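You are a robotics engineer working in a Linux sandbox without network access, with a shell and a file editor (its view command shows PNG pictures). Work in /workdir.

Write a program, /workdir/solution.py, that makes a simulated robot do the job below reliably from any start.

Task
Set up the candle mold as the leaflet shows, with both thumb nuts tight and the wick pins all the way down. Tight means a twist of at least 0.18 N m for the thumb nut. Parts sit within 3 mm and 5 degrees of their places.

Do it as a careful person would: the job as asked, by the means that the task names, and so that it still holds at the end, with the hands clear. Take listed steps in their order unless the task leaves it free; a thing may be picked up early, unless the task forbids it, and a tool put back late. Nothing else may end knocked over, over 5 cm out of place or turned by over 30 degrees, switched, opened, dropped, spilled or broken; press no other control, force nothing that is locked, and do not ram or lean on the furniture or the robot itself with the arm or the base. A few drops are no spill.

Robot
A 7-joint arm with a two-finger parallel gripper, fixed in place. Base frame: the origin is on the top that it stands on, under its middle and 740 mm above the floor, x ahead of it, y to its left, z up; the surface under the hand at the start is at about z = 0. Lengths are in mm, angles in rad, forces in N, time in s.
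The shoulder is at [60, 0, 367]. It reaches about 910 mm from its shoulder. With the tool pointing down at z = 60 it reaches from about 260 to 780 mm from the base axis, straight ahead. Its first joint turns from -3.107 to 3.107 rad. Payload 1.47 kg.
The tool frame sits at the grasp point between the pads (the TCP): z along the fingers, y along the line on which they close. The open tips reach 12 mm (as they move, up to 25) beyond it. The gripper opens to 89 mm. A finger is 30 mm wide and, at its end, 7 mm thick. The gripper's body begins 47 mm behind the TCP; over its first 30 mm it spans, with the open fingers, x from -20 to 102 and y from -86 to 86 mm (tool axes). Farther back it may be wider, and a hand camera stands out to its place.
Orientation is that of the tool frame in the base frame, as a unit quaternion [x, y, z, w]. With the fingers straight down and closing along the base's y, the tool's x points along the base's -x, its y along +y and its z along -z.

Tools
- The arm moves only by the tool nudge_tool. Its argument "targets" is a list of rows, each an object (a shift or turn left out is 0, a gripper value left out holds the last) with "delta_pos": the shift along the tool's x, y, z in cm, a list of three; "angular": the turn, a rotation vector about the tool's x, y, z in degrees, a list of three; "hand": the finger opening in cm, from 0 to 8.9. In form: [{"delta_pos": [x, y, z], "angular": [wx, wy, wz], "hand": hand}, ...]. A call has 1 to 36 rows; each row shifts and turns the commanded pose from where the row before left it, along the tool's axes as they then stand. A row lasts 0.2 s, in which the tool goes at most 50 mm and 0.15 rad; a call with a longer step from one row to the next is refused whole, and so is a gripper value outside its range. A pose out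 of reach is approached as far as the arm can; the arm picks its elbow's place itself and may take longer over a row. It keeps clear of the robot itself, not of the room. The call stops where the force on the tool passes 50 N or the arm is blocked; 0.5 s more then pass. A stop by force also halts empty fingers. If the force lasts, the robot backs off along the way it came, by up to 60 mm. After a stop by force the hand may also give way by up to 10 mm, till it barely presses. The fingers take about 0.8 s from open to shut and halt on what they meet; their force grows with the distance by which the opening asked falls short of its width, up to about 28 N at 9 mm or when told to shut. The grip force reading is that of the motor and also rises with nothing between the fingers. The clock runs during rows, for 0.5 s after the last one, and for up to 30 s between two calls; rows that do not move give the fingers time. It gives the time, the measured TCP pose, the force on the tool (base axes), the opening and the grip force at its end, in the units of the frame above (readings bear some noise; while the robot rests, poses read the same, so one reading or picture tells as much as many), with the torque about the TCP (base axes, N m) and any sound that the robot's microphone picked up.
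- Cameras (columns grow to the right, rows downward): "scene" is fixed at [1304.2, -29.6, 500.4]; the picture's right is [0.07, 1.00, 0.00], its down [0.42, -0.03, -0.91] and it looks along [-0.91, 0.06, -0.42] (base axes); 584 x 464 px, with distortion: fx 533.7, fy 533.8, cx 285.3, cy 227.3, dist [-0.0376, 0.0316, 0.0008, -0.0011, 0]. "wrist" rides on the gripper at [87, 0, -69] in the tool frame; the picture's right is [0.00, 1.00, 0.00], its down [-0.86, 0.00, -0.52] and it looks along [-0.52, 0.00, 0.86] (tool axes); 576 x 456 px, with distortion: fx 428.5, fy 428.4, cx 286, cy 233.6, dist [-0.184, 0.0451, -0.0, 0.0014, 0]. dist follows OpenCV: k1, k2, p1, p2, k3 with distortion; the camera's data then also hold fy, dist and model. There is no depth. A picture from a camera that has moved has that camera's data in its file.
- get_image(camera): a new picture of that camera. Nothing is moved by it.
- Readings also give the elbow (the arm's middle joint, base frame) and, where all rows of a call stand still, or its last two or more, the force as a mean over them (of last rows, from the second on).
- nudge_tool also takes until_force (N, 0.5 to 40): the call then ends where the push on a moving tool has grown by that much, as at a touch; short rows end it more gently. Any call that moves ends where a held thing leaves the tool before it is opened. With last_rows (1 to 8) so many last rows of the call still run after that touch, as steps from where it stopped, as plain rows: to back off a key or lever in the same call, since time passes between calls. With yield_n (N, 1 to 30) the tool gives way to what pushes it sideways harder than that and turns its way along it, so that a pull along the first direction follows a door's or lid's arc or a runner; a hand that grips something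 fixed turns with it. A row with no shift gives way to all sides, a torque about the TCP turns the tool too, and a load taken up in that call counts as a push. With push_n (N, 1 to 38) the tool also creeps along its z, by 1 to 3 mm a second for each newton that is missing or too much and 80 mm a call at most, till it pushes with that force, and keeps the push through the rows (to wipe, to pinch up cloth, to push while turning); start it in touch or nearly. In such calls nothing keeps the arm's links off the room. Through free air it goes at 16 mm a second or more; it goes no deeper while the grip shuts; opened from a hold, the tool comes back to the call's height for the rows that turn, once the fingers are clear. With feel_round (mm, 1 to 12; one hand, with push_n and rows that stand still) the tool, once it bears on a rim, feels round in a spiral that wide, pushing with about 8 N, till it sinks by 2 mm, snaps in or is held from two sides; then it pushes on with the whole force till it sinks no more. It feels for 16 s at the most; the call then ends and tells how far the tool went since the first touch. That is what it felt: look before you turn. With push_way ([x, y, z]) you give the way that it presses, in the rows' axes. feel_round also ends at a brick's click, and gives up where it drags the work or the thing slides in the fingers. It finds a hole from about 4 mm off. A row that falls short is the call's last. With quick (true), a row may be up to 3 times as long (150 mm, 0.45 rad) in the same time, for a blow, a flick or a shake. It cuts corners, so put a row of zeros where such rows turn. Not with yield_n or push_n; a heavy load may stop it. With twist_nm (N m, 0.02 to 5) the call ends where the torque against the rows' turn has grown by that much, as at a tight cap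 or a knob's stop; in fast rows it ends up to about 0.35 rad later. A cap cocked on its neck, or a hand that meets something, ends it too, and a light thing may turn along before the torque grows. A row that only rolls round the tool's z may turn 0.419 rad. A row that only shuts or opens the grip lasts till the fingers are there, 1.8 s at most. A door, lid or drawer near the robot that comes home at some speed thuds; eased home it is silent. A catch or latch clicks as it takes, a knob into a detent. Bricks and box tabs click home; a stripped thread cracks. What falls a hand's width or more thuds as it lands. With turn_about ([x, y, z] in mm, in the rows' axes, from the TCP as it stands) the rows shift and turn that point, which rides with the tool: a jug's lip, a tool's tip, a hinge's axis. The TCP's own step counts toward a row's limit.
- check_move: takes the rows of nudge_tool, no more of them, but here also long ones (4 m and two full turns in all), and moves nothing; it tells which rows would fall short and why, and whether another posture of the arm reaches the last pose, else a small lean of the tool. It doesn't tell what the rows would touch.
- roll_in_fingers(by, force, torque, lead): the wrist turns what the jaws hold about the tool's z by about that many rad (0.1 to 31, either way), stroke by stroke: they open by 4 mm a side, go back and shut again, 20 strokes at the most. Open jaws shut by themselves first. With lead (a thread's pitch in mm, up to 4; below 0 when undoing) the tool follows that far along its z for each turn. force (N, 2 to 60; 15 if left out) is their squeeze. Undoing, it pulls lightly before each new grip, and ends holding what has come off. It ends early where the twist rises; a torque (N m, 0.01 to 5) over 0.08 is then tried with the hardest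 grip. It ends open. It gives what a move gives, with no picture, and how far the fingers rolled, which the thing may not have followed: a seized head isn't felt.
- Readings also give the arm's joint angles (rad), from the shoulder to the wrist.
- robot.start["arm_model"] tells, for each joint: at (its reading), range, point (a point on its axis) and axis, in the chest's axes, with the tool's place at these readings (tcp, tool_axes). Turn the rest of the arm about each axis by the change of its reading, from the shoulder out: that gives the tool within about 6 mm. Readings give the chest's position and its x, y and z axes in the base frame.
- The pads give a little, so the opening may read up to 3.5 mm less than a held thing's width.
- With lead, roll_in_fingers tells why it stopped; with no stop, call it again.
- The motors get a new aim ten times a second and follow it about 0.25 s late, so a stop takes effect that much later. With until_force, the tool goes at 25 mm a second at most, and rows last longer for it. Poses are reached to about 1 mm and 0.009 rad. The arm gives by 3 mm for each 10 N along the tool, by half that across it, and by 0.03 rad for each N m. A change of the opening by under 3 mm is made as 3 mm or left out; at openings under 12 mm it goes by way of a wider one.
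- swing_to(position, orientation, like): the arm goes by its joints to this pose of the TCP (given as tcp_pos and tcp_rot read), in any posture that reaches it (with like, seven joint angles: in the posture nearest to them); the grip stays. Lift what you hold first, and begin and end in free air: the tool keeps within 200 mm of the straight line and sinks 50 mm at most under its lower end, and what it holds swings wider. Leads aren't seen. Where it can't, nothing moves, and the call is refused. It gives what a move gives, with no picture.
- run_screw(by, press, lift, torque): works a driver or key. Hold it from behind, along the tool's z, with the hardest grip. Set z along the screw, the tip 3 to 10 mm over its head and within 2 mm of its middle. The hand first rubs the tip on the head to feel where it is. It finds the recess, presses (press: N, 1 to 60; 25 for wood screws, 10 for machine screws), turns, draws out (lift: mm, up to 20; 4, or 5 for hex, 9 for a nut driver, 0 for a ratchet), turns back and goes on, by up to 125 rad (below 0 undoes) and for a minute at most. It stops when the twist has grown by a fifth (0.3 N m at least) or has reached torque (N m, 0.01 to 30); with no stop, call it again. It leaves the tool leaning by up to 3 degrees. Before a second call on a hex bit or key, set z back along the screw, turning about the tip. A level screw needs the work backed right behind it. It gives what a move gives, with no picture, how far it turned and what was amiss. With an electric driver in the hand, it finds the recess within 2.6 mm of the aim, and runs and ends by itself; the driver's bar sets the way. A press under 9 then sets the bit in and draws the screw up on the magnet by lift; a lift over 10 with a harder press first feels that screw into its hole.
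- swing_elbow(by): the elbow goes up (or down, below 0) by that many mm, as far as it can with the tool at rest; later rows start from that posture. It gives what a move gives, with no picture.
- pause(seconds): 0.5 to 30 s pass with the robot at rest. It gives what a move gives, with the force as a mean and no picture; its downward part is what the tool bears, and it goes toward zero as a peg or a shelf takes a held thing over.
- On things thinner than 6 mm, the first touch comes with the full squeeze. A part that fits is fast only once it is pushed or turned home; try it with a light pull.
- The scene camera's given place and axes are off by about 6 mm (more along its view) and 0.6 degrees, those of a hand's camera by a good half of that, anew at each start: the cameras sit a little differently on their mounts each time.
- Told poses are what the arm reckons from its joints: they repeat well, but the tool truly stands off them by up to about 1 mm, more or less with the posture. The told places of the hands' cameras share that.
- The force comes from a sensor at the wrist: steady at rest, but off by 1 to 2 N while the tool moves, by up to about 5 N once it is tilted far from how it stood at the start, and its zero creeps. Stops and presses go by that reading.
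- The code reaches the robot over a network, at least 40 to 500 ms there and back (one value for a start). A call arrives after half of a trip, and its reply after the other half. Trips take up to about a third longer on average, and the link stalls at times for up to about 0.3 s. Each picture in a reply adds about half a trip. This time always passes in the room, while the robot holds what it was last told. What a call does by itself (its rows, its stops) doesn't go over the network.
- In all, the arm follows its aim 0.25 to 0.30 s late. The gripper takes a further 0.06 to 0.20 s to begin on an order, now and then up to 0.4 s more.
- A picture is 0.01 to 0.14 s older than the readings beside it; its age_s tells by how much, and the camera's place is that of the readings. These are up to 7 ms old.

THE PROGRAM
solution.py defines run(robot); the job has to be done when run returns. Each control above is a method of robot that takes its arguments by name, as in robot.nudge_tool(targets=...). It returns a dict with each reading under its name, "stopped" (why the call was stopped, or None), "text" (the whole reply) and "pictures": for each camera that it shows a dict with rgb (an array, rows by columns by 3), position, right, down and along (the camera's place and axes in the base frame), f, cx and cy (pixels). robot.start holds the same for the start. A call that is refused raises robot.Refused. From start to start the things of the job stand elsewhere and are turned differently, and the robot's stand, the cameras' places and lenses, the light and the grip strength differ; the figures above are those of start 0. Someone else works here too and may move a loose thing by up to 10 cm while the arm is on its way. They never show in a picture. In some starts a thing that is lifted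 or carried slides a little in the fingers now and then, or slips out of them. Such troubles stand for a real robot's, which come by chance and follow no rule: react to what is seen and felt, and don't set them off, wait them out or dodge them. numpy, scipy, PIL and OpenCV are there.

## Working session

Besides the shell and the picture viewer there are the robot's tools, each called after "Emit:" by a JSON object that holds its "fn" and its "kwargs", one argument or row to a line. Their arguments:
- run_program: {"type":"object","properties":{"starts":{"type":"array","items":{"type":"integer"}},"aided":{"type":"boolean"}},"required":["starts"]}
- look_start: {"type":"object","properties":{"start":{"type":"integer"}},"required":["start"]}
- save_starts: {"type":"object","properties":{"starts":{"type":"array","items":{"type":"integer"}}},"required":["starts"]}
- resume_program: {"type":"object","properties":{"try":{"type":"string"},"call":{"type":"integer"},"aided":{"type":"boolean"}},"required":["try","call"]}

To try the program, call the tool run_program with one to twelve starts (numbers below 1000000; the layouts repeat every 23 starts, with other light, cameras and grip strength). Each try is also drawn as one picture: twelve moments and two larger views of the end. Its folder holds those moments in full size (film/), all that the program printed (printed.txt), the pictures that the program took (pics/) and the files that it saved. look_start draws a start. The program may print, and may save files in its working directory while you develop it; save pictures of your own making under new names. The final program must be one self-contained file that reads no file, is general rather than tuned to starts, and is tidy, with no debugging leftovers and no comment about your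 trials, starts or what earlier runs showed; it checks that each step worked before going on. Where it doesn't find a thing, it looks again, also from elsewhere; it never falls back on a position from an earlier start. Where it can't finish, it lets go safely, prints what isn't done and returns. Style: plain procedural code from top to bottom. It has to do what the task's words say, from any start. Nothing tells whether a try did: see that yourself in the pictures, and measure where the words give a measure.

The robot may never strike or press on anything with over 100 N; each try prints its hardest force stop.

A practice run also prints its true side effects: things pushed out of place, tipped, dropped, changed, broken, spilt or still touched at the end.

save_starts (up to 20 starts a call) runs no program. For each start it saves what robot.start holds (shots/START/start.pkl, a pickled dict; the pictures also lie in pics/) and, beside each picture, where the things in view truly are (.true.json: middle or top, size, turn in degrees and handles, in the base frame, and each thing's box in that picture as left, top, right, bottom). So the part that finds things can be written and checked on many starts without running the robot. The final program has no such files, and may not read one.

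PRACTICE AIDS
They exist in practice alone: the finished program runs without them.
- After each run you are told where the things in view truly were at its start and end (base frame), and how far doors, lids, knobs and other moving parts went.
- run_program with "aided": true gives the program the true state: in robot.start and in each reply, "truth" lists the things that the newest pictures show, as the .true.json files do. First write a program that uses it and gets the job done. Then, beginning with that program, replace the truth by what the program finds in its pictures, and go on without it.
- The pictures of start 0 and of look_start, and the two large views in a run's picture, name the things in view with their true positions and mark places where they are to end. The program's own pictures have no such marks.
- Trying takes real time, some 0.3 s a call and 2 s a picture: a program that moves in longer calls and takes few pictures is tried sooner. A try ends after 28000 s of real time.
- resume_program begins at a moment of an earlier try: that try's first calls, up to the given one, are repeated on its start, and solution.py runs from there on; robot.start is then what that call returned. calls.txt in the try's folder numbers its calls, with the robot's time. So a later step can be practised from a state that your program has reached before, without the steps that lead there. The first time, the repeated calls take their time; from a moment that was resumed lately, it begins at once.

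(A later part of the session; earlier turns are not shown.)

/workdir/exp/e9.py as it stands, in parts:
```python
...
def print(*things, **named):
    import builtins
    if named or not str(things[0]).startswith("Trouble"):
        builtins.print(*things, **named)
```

Emit:
{"fn": "run_program", "kwargs": {
  "starts": [181,182,183,184,185,186,187,188,189,190,191,192]
}}

```text
start 181: the program ran to its end; ended at 1677 s after 904 calls; force stops 0; side effects: none; picture: runs/045_start181/film.png
truly, at the start (base frame, mm): round mold tube middle [712.0, -298.0, 33.0], turned -157.0 degrees; square mold tube middle [637.0, -186.0, 33.0], turned -7.0 degrees; hexagonal mold tube middle [478.0, -408.0, 33.0], turned 97.0 degrees; wick bridge middle [385.0, -122.0, 7.0], turned 2.0 degrees; wick pin middle [203.0, -334.0, 59.0], turned -180.0 degrees; wick pin middle [151.0, -333.0, 59.0], turned -180.0 degrees; wick pin middle [98.0, -334.0, 59.0], turned -180.0 degrees; thumb nut middle [30.0, -175.0, 8.0], turned -26.0 degrees; thumb nut middle [290.0, -405.0, 8.0], turned -40.0 degrees; leaflet middle [430.0, -574.0, 133.0], turned 176.0 degrees
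truly, at the end (base frame, mm): round mold tube middle [793.0, -660.0, 25.0], turned 95.0 degrees; square mold tube middle [637.0, -186.0, 33.0], turned -7.0 degrees; hexagonal mold tube middle [478.0, -408.0, 33.0], turned 97.0 degrees; wick bridge middle [385.0, -122.0, 7.0], turned 2.0 degrees; wick pin middle [203.0, -334.0, 59.0], turned -180.0 degrees; wick pin middle [151.0, -333.0, 59.0], turned -180.0 degrees; wick pin middle [98.0, -334.0, 59.0], turned -180.0 degrees; thumb nut middle [30.0, -175.0, 8.0], turned -26.0 degrees; thumb nut middle [290.0, -405.0, 8.0], turned -40.0 degrees
truly, parts that move: kitchen scale tare button slides from 0 (shut) to 2 (open) mm: -0 at the start, -0 to -0 on the way, -0 at the end
Trouble: a swing was stopped: the held thing left the tool; the commanded pose is now the measured one
Trouble: the round tube was not found
Trouble: the round tube was not found
Trouble: the round tube was not found
Trouble: the round tube was not found
Trouble: the round tube was not found
Trouble: the round tube was not found
Trouble: the round tube was not found
Not done: standing the round tube on its plug; standing the square tube on its plug; standing the hexagonal tube on its plug; checking the tubes; laying the bridge over the studs; starting the first nut on its stud; starting the second nut on its stud; tightening the nuts; pushing the first pin down; pushing the second pin down; pushing the third pin down; taking the hand away

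start 182: the program ran to its end; ended at 910 s after 384 calls; force stops 0; side effects: none; picture: runs/045_start182/film.png
truly, at the start (base frame, mm): round mold tube middle [257.0, 8.0, 33.0], turned 154.0 degrees; square mold tube middle [145.0, 261.0, 33.0], turned -26.0 degrees; hexagonal mold tube middle [369.0, 346.0, 33.0], turned 179.0 degrees; wick bridge middle [527.0, 32.0, 7.0], turned -47.0 degrees; wick pin middle [647.0, 284.0, 59.0], turned 0.0 degrees; wick pin middle [699.0, 283.0, 59.0], turned 0.0 degrees; wick pin middle [752.0, 284.0, 59.0], turned 0.0 degrees; thumb nut middle [454.0, 339.0, 8.0], turned -133.0 degrees; thumb nut middle [621.0, 376.0, 8.0], turned -47.0 degrees; leaflet middle [314.0, 520.0, 133.0], turned -6.0 degrees
truly, at the end (base frame, mm): round mold tube middle [328.0, 243.0, 49.0], turned -179.0 degrees; square mold tube middle [400.0, 243.0, 49.0], turned -90.0 degrees; hexagonal mold tube middle [472.0, 243.0, 49.0], turned -180.0 degrees; wick bridge middle [400.0, 243.0, 89.0], turned 0.0 degrees; wick pin middle [327.0, 243.0, 69.0], turned 22.0 degrees; wick pin middle [400.0, 244.0, 69.0], turned 13.0 degrees; wick pin middle [472.0, 243.0, 69.0], turned -13.0 degrees; thumb nut middle [275.0, 243.0, 103.0], turned 110.0 degrees; thumb nut middle [525.0, 243.0, 103.0], turned 10.0 degrees; leaflet middle [314.0, 520.0, 133.0], turned -6.0 degrees
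truly, parts that move: kitchen scale tare button slides from 0 (shut) to 2 (open) mm: -0 at the start, -0 to -0 on the way, -0 at the end
Trouble: a move was stopped: stopped in row 4: the held thing left the tool; the commanded pose is now the measured one
The mold is set up.

start 183: the program ran to its end; ended at 837 s after 328 calls; force stops 0; side effects: none; picture: runs/045_start183/film.png
truly, at the start (base frame, mm): round mold tube middle [353.0, 353.0, 33.0], turned -30.0 degrees; square mold tube middle [152.0, 255.0, 33.0], turned -55.0 degrees; hexagonal mold tube middle [211.0, 347.0, 33.0], turned -87.0 degrees; wick bridge middle [358.0, 39.0, 7.0], turned 168.0 degrees; wick pin middle [647.0, 284.0, 59.0], turned 0.0 degrees; wick pin middle [699.0, 283.0, 59.0], turned 0.0 degrees; wick pin middle [752.0, 284.0, 59.0], turned 0.0 degrees; thumb nut middle [591.0, 340.0, 8.0], turned 180.0 degrees; thumb nut middle [584.0, 181.0, 8.0], turned -47.0 degrees; leaflet middle [352.0, 545.0, 133.0], turned -1.0 degrees; milk pan middle [-100.0, 515.0, 49.0], turned 160.0 degrees
truly, at the end (base frame, mm): round mold tube middle [328.0, 243.0, 49.0], turned -31.0 degrees; square mold tube middle [400.0, 243.0, 49.0], turned -90.0 degrees; hexagonal mold tube middle [472.0, 243.0, 49.0], turned 180.0 degrees; wick bridge middle [400.0, 243.0, 89.0], turned 180.0 degrees; wick pin middle [328.0, 243.0, 69.0], turned 28.0 degrees; wick pin middle [401.0, 243.0, 69.0], turned 27.0 degrees; wick pin middle [473.0, 243.0, 69.0], turned -9.0 degrees; thumb nut middle [275.0, 243.0, 103.0], turned 122.0 degrees; thumb nut middle [525.0, 243.0, 103.0], turned -8.0 degrees; leaflet middle [352.0, 545.0, 133.0], turned -1.0 degrees
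The mold is set up.

start 184: the program ran to its end; ended at 848 s after 334 calls; force stops 0; side effects: none; picture: runs/045_start184/film.png
truly, at the start (base frame, mm): round mold tube middle [322.0, -67.0, 33.0], turned -163.0 degrees; square mold tube middle [425.0, 230.0, 33.0], turned 89.0 degrees; hexagonal mold tube middle [233.0, 160.0, 33.0], turned 136.0 degrees; wick bridge middle [531.0, -125.0, 7.0], turned 142.0 degrees; wick pin middle [697.0, 134.0, 59.0], turned 0.0 degrees; wick pin middle [749.0, 133.0, 59.0], turned 0.0 degrees; wick pin middle [802.0, 134.0, 59.0], turned 0.0 degrees; thumb nut middle [764.0, -38.0, 8.0], turned 48.0 degrees; thumb nut middle [623.0, 46.0, 8.0], turned -53.0 degrees
truly, at the end (base frame, mm): round mold tube middle [378.0, 93.0, 49.0], turned -133.0 degrees; square mold tube middle [450.0, 93.0, 49.0], turned 90.0 degrees; hexagonal mold tube middle [522.0, 93.0, 49.0], turned 120.0 degrees; wick bridge middle [450.0, 92.0, 89.0], turned 180.0 degrees; wick pin middle [379.0, 92.0, 69.0], turned -1.0 degrees; wick pin middle [450.0, 92.0, 69.0], turned 30.0 degrees; wick pin middle [522.0, 93.0, 69.0], turned -29.0 degrees; thumb nut middle [575.0, 93.0, 103.0], turned 111.0 degrees; thumb nut middle [325.0, 93.0, 103.0], turned 18.0 degrees; leaflet middle [414.0, 398.0, 133.0], turned 7.0 degrees
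The mold is set up.

start 185: the program ran to its end; ended at 854 s after 348 calls; force stops 0; side effects: none; picture: runs/045_start185/film.png
truly, at the start (base frame, mm): round mold tube middle [745.0, 211.0, 33.0], turned -76.0 degrees; square mold tube middle [608.0, 38.0, 33.0], turned -64.0 degrees; hexagonal mold tube middle [568.0, 384.0, 33.0], turned 41.0 degrees; wick bridge middle [402.0, 268.0, 7.0], turned 78.0 degrees; wick pin middle [380.0, -93.0, 59.0], turned -135.0 degrees; wick pin middle [343.0, -129.0, 59.0], turned -135.0 degrees; wick pin middle [305.0, -167.0, 59.0], turned -135.0 degrees; thumb nut middle [166.0, -166.0, 8.0], turned -159.0 degrees; thumb nut middle [333.0, 58.0, 8.0], turned 101.0 degrees
truly, at the end (base frame, mm): round mold tube middle [576.0, 162.0, 49.0], turned -76.0 degrees; square mold tube middle [526.0, 111.0, 49.0], turned -45.0 degrees; hexagonal mold tube middle [475.0, 60.0, 49.0], turned 45.0 degrees; wick bridge middle [526.0, 111.0, 89.0], turned 45.0 degrees; wick pin middle [475.0, 60.0, 69.0], turned -100.0 degrees; wick pin middle [526.0, 112.0, 69.0], turned -90.0 degrees; wick pin middle [577.0, 162.0, 69.0], turned -87.0 degrees; thumb nut middle [437.0, 23.0, 103.0], turned -61.0 degrees; thumb nut middle [614.0, 199.0, 103.0], turned 104.0 degrees; leaflet middle [743.0, -95.0, 133.0], turned -139.0 degrees
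The mold is set up.

start 186: the program ran to its end; ended at 930 s after 360 calls; force stops 0; side effects: none; picture: runs/045_start186/film.png
truly, at the start (base frame, mm): round mold tube middle [229.0, 137.0, 33.0], turned 103.0 degrees; square mold tube middle [314.0, -244.0, 33.0], turned 119.0 degrees; hexagonal mold tube middle [551.0, -68.0, 33.0], turned 36.0 degrees; wick bridge middle [213.0, -117.0, 7.0], turned -123.0 degrees; wick pin middle [694.0, -292.0, 59.0], turned -45.0 degrees; wick pin middle [730.0, -329.0, 59.0], turned -45.0 degrees; wick pin middle [768.0, -366.0, 59.0], turned -45.0 degrees; thumb nut middle [402.0, -221.0, 8.0], turned 84.0 degrees; thumb nut middle [613.0, -386.0, 8.0], turned -90.0 degrees; leaflet middle [616.0, 121.0, 133.0], turned -38.0 degrees
truly, at the end (base frame, mm): round mold tube middle [440.0, -96.0, 49.0], turned 42.0 degrees; square mold tube middle [490.0, -146.0, 49.0], turned 135.0 degrees; hexagonal mold tube middle [541.0, -198.0, 49.0], turned -45.0 degrees; wick bridge middle [489.0, -146.0, 89.0], turned 135.0 degrees; wick pin middle [439.0, -96.0, 69.0], turned -20.0 degrees; wick pin middle [490.0, -147.0, 69.0], turned -45.0 degrees; wick pin middle [540.0, -197.0, 69.0], turned 31.0 degrees; thumb nut middle [402.0, -58.0, 103.0], turned 106.0 degrees; thumb nut middle [578.0, -235.0, 103.0], turned -48.0 degrees; leaflet middle [616.0, 121.0, 133.0], turned -38.0 degrees
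truly, parts that move: kitchen scale tare button slides from 0 (shut) to 2 (open) mm: -0 at the start, -0 to -0 on the way, -0 at the end
The mold is set up.

start 187: the program ran to its end; ended at 810 s after 337 calls; force stops 0; side effects: none; picture: runs/045_start187/film.png
truly, at the start (base frame, mm): round mold tube middle [248.0, 729.0, 33.0], turned 80.0 degrees; square mold tube middle [411.0, 500.0, 33.0], turned -88.0 degrees; hexagonal mold tube middle [151.0, 646.0, 33.0], turned 135.0 degrees; wick bridge middle [114.0, 442.0, 7.0], turned 114.0 degrees; wick pin middle [334.0, 203.0, 59.0], turned -90.0 degrees; wick pin middle [333.0, 151.0, 59.0], turned -90.0 degrees; wick pin middle [334.0, 98.0, 59.0], turned -90.0 degrees; thumb nut middle [215.0, 267.0, 8.0], turned 37.0 degrees; thumb nut middle [382.0, 410.0, 8.0], turned -59.0 degrees; kitchen scale tare button middle [471.0, -109.0, 19.0], slid to -0.0 (shut 0.0, open 2.0); kitchen scale middle [565.0, -70.0, 9.0], turned -100.0 degrees
truly, at the end (base frame, mm): round mold tube middle [293.0, 522.0, 49.0], turned 66.0 degrees; square mold tube middle [294.0, 450.0, 49.0], turned -90.0 degrees; hexagonal mold tube middle [293.0, 378.0, 49.0], turned 150.0 degrees; wick bridge middle [294.0, 450.0, 89.0], turned 90.0 degrees; wick pin middle [294.0, 378.0, 69.0], turned -66.0 degrees; wick pin middle [294.0, 450.0, 69.0], turned -57.0 degrees; wick pin middle [293.0, 522.0, 69.0], turned -42.0 degrees; thumb nut middle [293.0, 325.0, 103.0], turned 35.0 degrees; thumb nut middle [293.0, 575.0, 103.0], turned -30.0 degrees; leaflet middle [602.0, 475.0, 133.0], turned -88.0 degrees
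truly, parts that move: kitchen scale tare button slides from 0 (shut) to 2 (open) mm: -0 at the start, -0 to -0 on the way, -0 at the end
Trouble: the fingers did not close on the square tube
The mold is set up.

start 188: the program ran to its end; ended at 924 s after 329 calls; force stops 0; side effects: none; picture: runs/045_start188/film.png
truly, at the start (base frame, mm): round mold tube middle [284.0, 791.0, 33.0], turned -165.0 degrees; square mold tube middle [387.0, 415.0, 33.0], turned 115.0 degrees; hexagonal mold tube middle [189.0, 570.0, 33.0], turned -61.0 degrees; wick bridge middle [154.0, 334.0, 7.0], turned -56.0 degrees; wick pin middle [334.0, 203.0, 59.0], turned -90.0 degrees; wick pin middle [333.0, 151.0, 59.0], turned -90.0 degrees; wick pin middle [334.0, 98.0, 59.0], turned -90.0 degrees; thumb nut middle [433.0, 197.0, 8.0], turned -49.0 degrees; thumb nut middle [450.0, 257.0, 8.0], turned 55.0 degrees
truly, at the end (base frame, mm): round mold tube middle [293.0, 522.0, 49.0], turned -176.0 degrees; square mold tube middle [293.0, 450.0, 49.0], turned 180.0 degrees; hexagonal mold tube middle [293.0, 378.0, 49.0], turned -30.0 degrees; wick bridge middle [294.0, 451.0, 89.0], turned -90.0 degrees; wick pin middle [294.0, 379.0, 69.0], turned -77.0 degrees; wick pin middle [294.0, 451.0, 69.0], turned -62.0 degrees; wick pin middle [294.0, 523.0, 69.0], turned -28.0 degrees; thumb nut middle [293.0, 325.0, 103.0], turned 41.0 degrees; thumb nut middle [293.0, 575.0, 103.0], turned 109.0 degrees; leaflet middle [560.0, 553.0, 133.0], turned -85.0 degrees
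The mold is set up.

start 189: the program ran to its end; ended at 905 s after 348 calls; force stops 0; side effects: none; picture: runs/045_start189/film.png
truly, at the start (base frame, mm): round mold tube middle [330.0, 685.0, 33.0], turned -117.0 degrees; square mold tube middle [417.0, 526.0, 33.0], turned -39.0 degrees; hexagonal mold tube middle [334.0, 588.0, 33.0], turned -166.0 degrees; wick bridge middle [121.0, 389.0, 7.0], turned -100.0 degrees; wick pin middle [334.0, 103.0, 59.0], turned -90.0 degrees; wick pin middle [333.0, 51.0, 59.0], turned -90.0 degrees; wick pin middle [334.0, -2.0, 59.0], turned -90.0 degrees; thumb nut middle [400.0, 60.0, 8.0], turned -108.0 degrees; thumb nut middle [377.0, 204.0, 8.0], turned 48.0 degrees; leaflet middle [575.0, 258.0, 133.0], turned -97.0 degrees; kitchen scale tare button middle [471.0, -209.0, 19.0], slid to -0.0 (shut 0.0, open 2.0); kitchen scale middle [565.0, -170.0, 9.0], turned -100.0 degrees
truly, at the end (base frame, mm): round mold tube middle [293.0, 422.0, 49.0], turned -132.0 degrees; square mold tube middle [294.0, 350.0, 49.0], turned 0.0 degrees; hexagonal mold tube middle [293.0, 278.0, 49.0], turned -150.0 degrees; wick bridge middle [293.0, 350.0, 89.0], turned -90.0 degrees; wick pin middle [293.0, 279.0, 69.0], turned -65.0 degrees; wick pin middle [293.0, 351.0, 69.0], turned -57.0 degrees; wick pin middle [294.0, 423.0, 69.0], turned -39.0 degrees; thumb nut middle [293.0, 225.0, 103.0], turned 28.0 degrees; thumb nut middle [293.0, 475.0, 103.0], turned 100.0 degrees; leaflet middle [575.0, 258.0, 133.0], turned -97.0 degrees
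truly, parts that move: kitchen scale tare button slides from 0 (shut) to 2 (open) mm: -0 at the start, -0 to -0 on the way, -0 at the end
The mold is set up.

start 190: the program ran to its end; ended at 823 s after 333 calls; force stops 0; side effects: none; picture: runs/045_start190/film.png
truly, at the start (base frame, mm): round mold tube middle [259.0, 189.0, 33.0], turned 135.0 degrees; square mold tube middle [313.0, 426.0, 33.0], turned -157.0 degrees; hexagonal mold tube middle [47.0, 303.0, 33.0], turned 169.0 degrees; wick bridge middle [601.0, 128.0, 7.0], turned 153.0 degrees; wick pin middle [597.0, 334.0, 59.0], turned 0.0 degrees; wick pin middle [649.0, 333.0, 59.0], turned 0.0 degrees; wick pin middle [702.0, 334.0, 59.0], turned 0.0 degrees; thumb nut middle [410.0, 439.0, 8.0], turned -23.0 degrees; thumb nut middle [468.0, 463.0, 8.0], turned -116.0 degrees; leaflet middle [385.0, 608.0, 133.0], turned -1.0 degrees
truly, at the end (base frame, mm): round mold tube middle [278.0, 293.0, 49.0], turned 134.0 degrees; square mold tube middle [350.0, 293.0, 49.0], turned 180.0 degrees; hexagonal mold tube middle [422.0, 293.0, 49.0], turned 60.0 degrees; wick bridge middle [350.0, 294.0, 89.0], turned 180.0 degrees; wick pin middle [277.0, 294.0, 69.0], turned 37.0 degrees; wick pin middle [350.0, 294.0, 69.0], turned 21.0 degrees; wick pin middle [422.0, 294.0, 69.0], turned 18.0 degrees; thumb nut middle [225.0, 293.0, 103.0], turned 0.0 degrees; thumb nut middle [475.0, 293.0, 103.0], turned -16.0 degrees; leaflet middle [385.0, 608.0, 133.0], turned -1.0 degrees
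truly, parts that move: kitchen scale tare button slides from 0 (shut) to 2 (open) mm: -0 at the start, -0 to -0 on the way, -0 at the end
The mold is set up.

start 191: the program ran to its end; ended at 909 s after 341 calls; force stops 0; side effects: none; picture: runs/045_start191/film.png
truly, at the start (base frame, mm): round mold tube middle [101.0, 767.0, 33.0], turned 54.0 degrees; square mold tube middle [408.0, 538.0, 33.0], turned 88.0 degrees; hexagonal mold tube middle [104.0, 654.0, 33.0], turned 156.0 degrees; wick bridge middle [214.0, 518.0, 7.0], turned -87.0 degrees; wick pin middle [334.0, 303.0, 59.0], turned -90.0 degrees; wick pin middle [334.0, 251.0, 59.0], turned -90.0 degrees; wick pin middle [334.0, 198.0, 59.0], turned -90.0 degrees; thumb nut middle [443.0, 399.0, 8.0], turned 116.0 degrees; thumb nut middle [154.0, 428.0, 8.0], turned -143.0 degrees
truly, at the end (base frame, mm): round mold tube middle [293.0, 622.0, 49.0], turned 39.0 degrees; square mold tube middle [293.0, 550.0, 49.0], turned 90.0 degrees; hexagonal mold tube middle [293.0, 478.0, 49.0], turned 150.0 degrees; wick bridge middle [293.0, 551.0, 89.0], turned -90.0 degrees; wick pin middle [294.0, 479.0, 69.0], turned -85.0 degrees; wick pin middle [294.0, 551.0, 69.0], turned -79.0 degrees; wick pin middle [294.0, 623.0, 69.0], turned -53.0 degrees; thumb nut middle [293.0, 425.0, 103.0], turned 170.0 degrees; thumb nut middle [293.0, 675.0, 103.0], turned -113.0 degrees; leaflet middle [611.0, 451.0, 133.0], turned -88.0 degrees
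truly, parts that move: kitchen scale tare button slides from 0 (shut) to 2 (open) mm: -0 at the start, -0 to -0 on the way, -0 at the end
The mold is set up.

start 192: the program ran to its end; ended at 948 s after 373 calls; force stops 0; side effects: none; picture: runs/045_start192/film.png
truly, at the start (base frame, mm): round mold tube middle [248.0, 764.0, 33.0], turned 138.0 degrees; square mold tube middle [105.0, 708.0, 33.0], turned -81.0 degrees; hexagonal mold tube middle [347.0, 568.0, 33.0], turned -167.0 degrees; wick bridge middle [65.0, 435.0, 7.0], turned -61.0 degrees; wick pin middle [284.0, 253.0, 59.0], turned -90.0 degrees; wick pin middle [283.0, 201.0, 59.0], turned -90.0 degrees; wick pin middle [284.0, 148.0, 59.0], turned -90.0 degrees; thumb nut middle [327.0, 432.0, 8.0], turned 113.0 degrees; thumb nut middle [341.0, 155.0, 8.0], turned 54.0 degrees
truly, at the end (base frame, mm): round mold tube middle [243.0, 572.0, 49.0], turned 138.0 degrees; square mold tube middle [243.0, 500.0, 49.0], turned -90.0 degrees; hexagonal mold tube middle [243.0, 428.0, 49.0], turned -150.0 degrees; wick bridge middle [243.0, 501.0, 89.0], turned -90.0 degrees; wick pin middle [243.0, 573.0, 69.0], turned -68.0 degrees; wick pin middle [243.0, 501.0, 69.0], turned -56.0 degrees; wick pin middle [243.0, 429.0, 69.0], turned -53.0 degrees; thumb nut middle [243.0, 625.0, 103.0], turned 157.0 degrees; thumb nut middle [243.0, 375.0, 103.0], turned 175.0 degrees; leaflet middle [572.0, 546.0, 133.0], turned -90.0 degrees
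truly, parts that move: kitchen scale tare button slides from 0 (shut) to 2 (open) mm: -0 at the start, -0 to -0 on the way, -0 at the end
The mold is set up.
```

View /workdir/runs/045_start181/film.png

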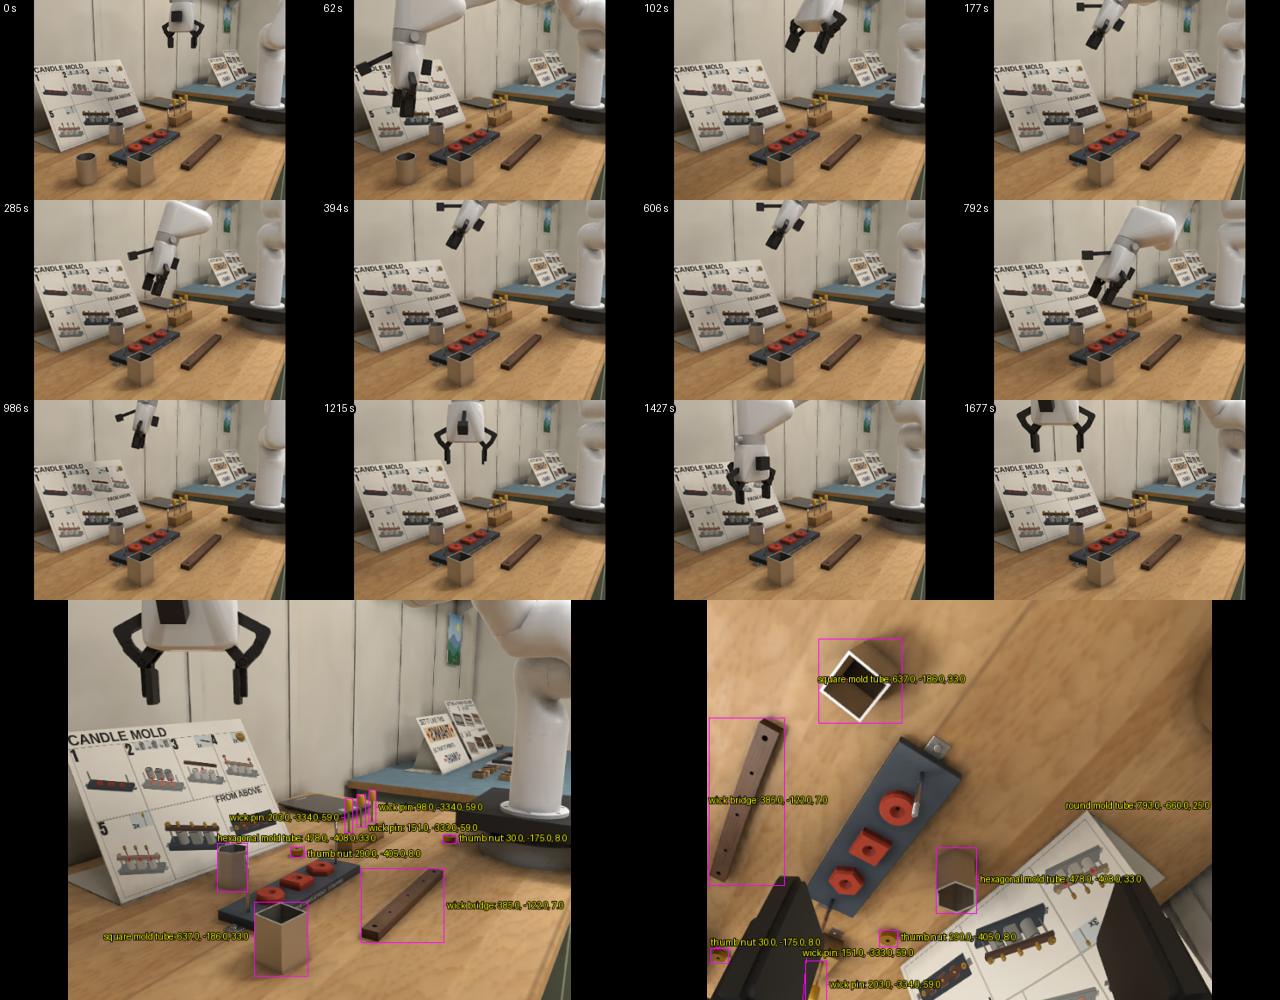

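View /workdir/runs/045_start182/film.png

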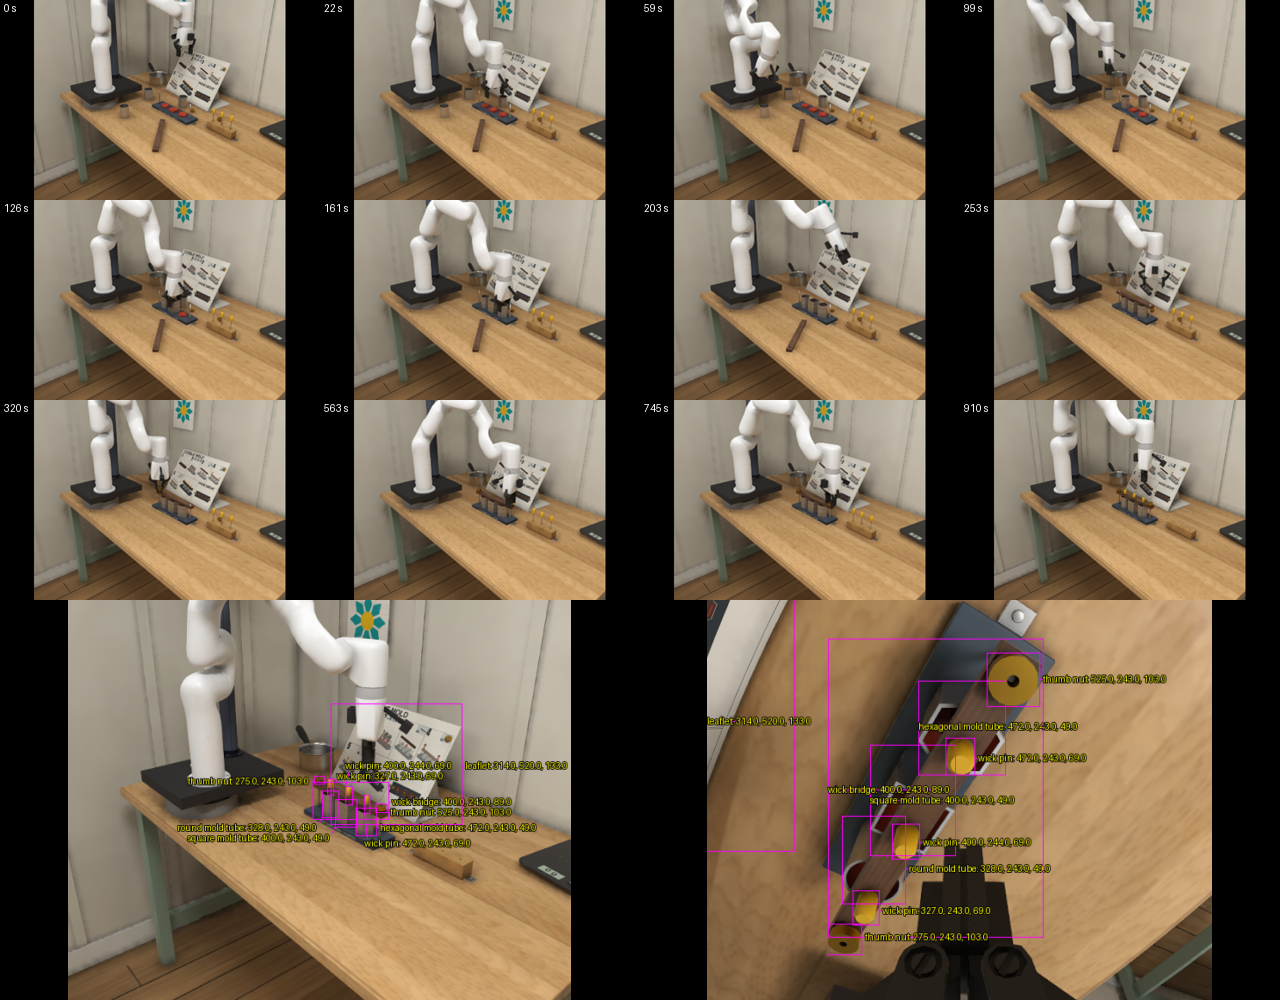

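```bash
cd /workdir; md5sum solution.py final_045.py; sed -n 28,48p runs/045_start181/calls.txt; python3 -c "
import numpy as np
print('distance of the tube from the shoulder', np.linalg.norm(np.array([793,-660,25])-[60,0,367]).round())"
```

```text
1b3b17f9711e9f307254fa8019a0e3a8  solution.py
1b3b17f9711e9f307254fa8019a0e3a8  final_045.py
28 46.3 s nudge_tool
29 46.5 s get_image
30 62.1 s swing_to
31 63.7 s nudge_tool
32 64.0 s check_move
33 64.3 s get_image
34 66.5 s nudge_tool
35 74.1 s nudge_tool
36 75.1 s nudge_tool
37 76.9 s nudge_tool
38 77.2 s get_image
39 78.8 s nudge_tool
40 80.5 s nudge_tool
41 82.4 s swing_to
42 83.8 s nudge_tool
43 85.6 s swing_to
44 87.1 s nudge_tool
45 87.3 s get_image
46 89.3 s nudge_tool
47 91.5 s swing_to
48 92.9 s nudge_tool
distance of the tube from the shoulder 1044.0
```

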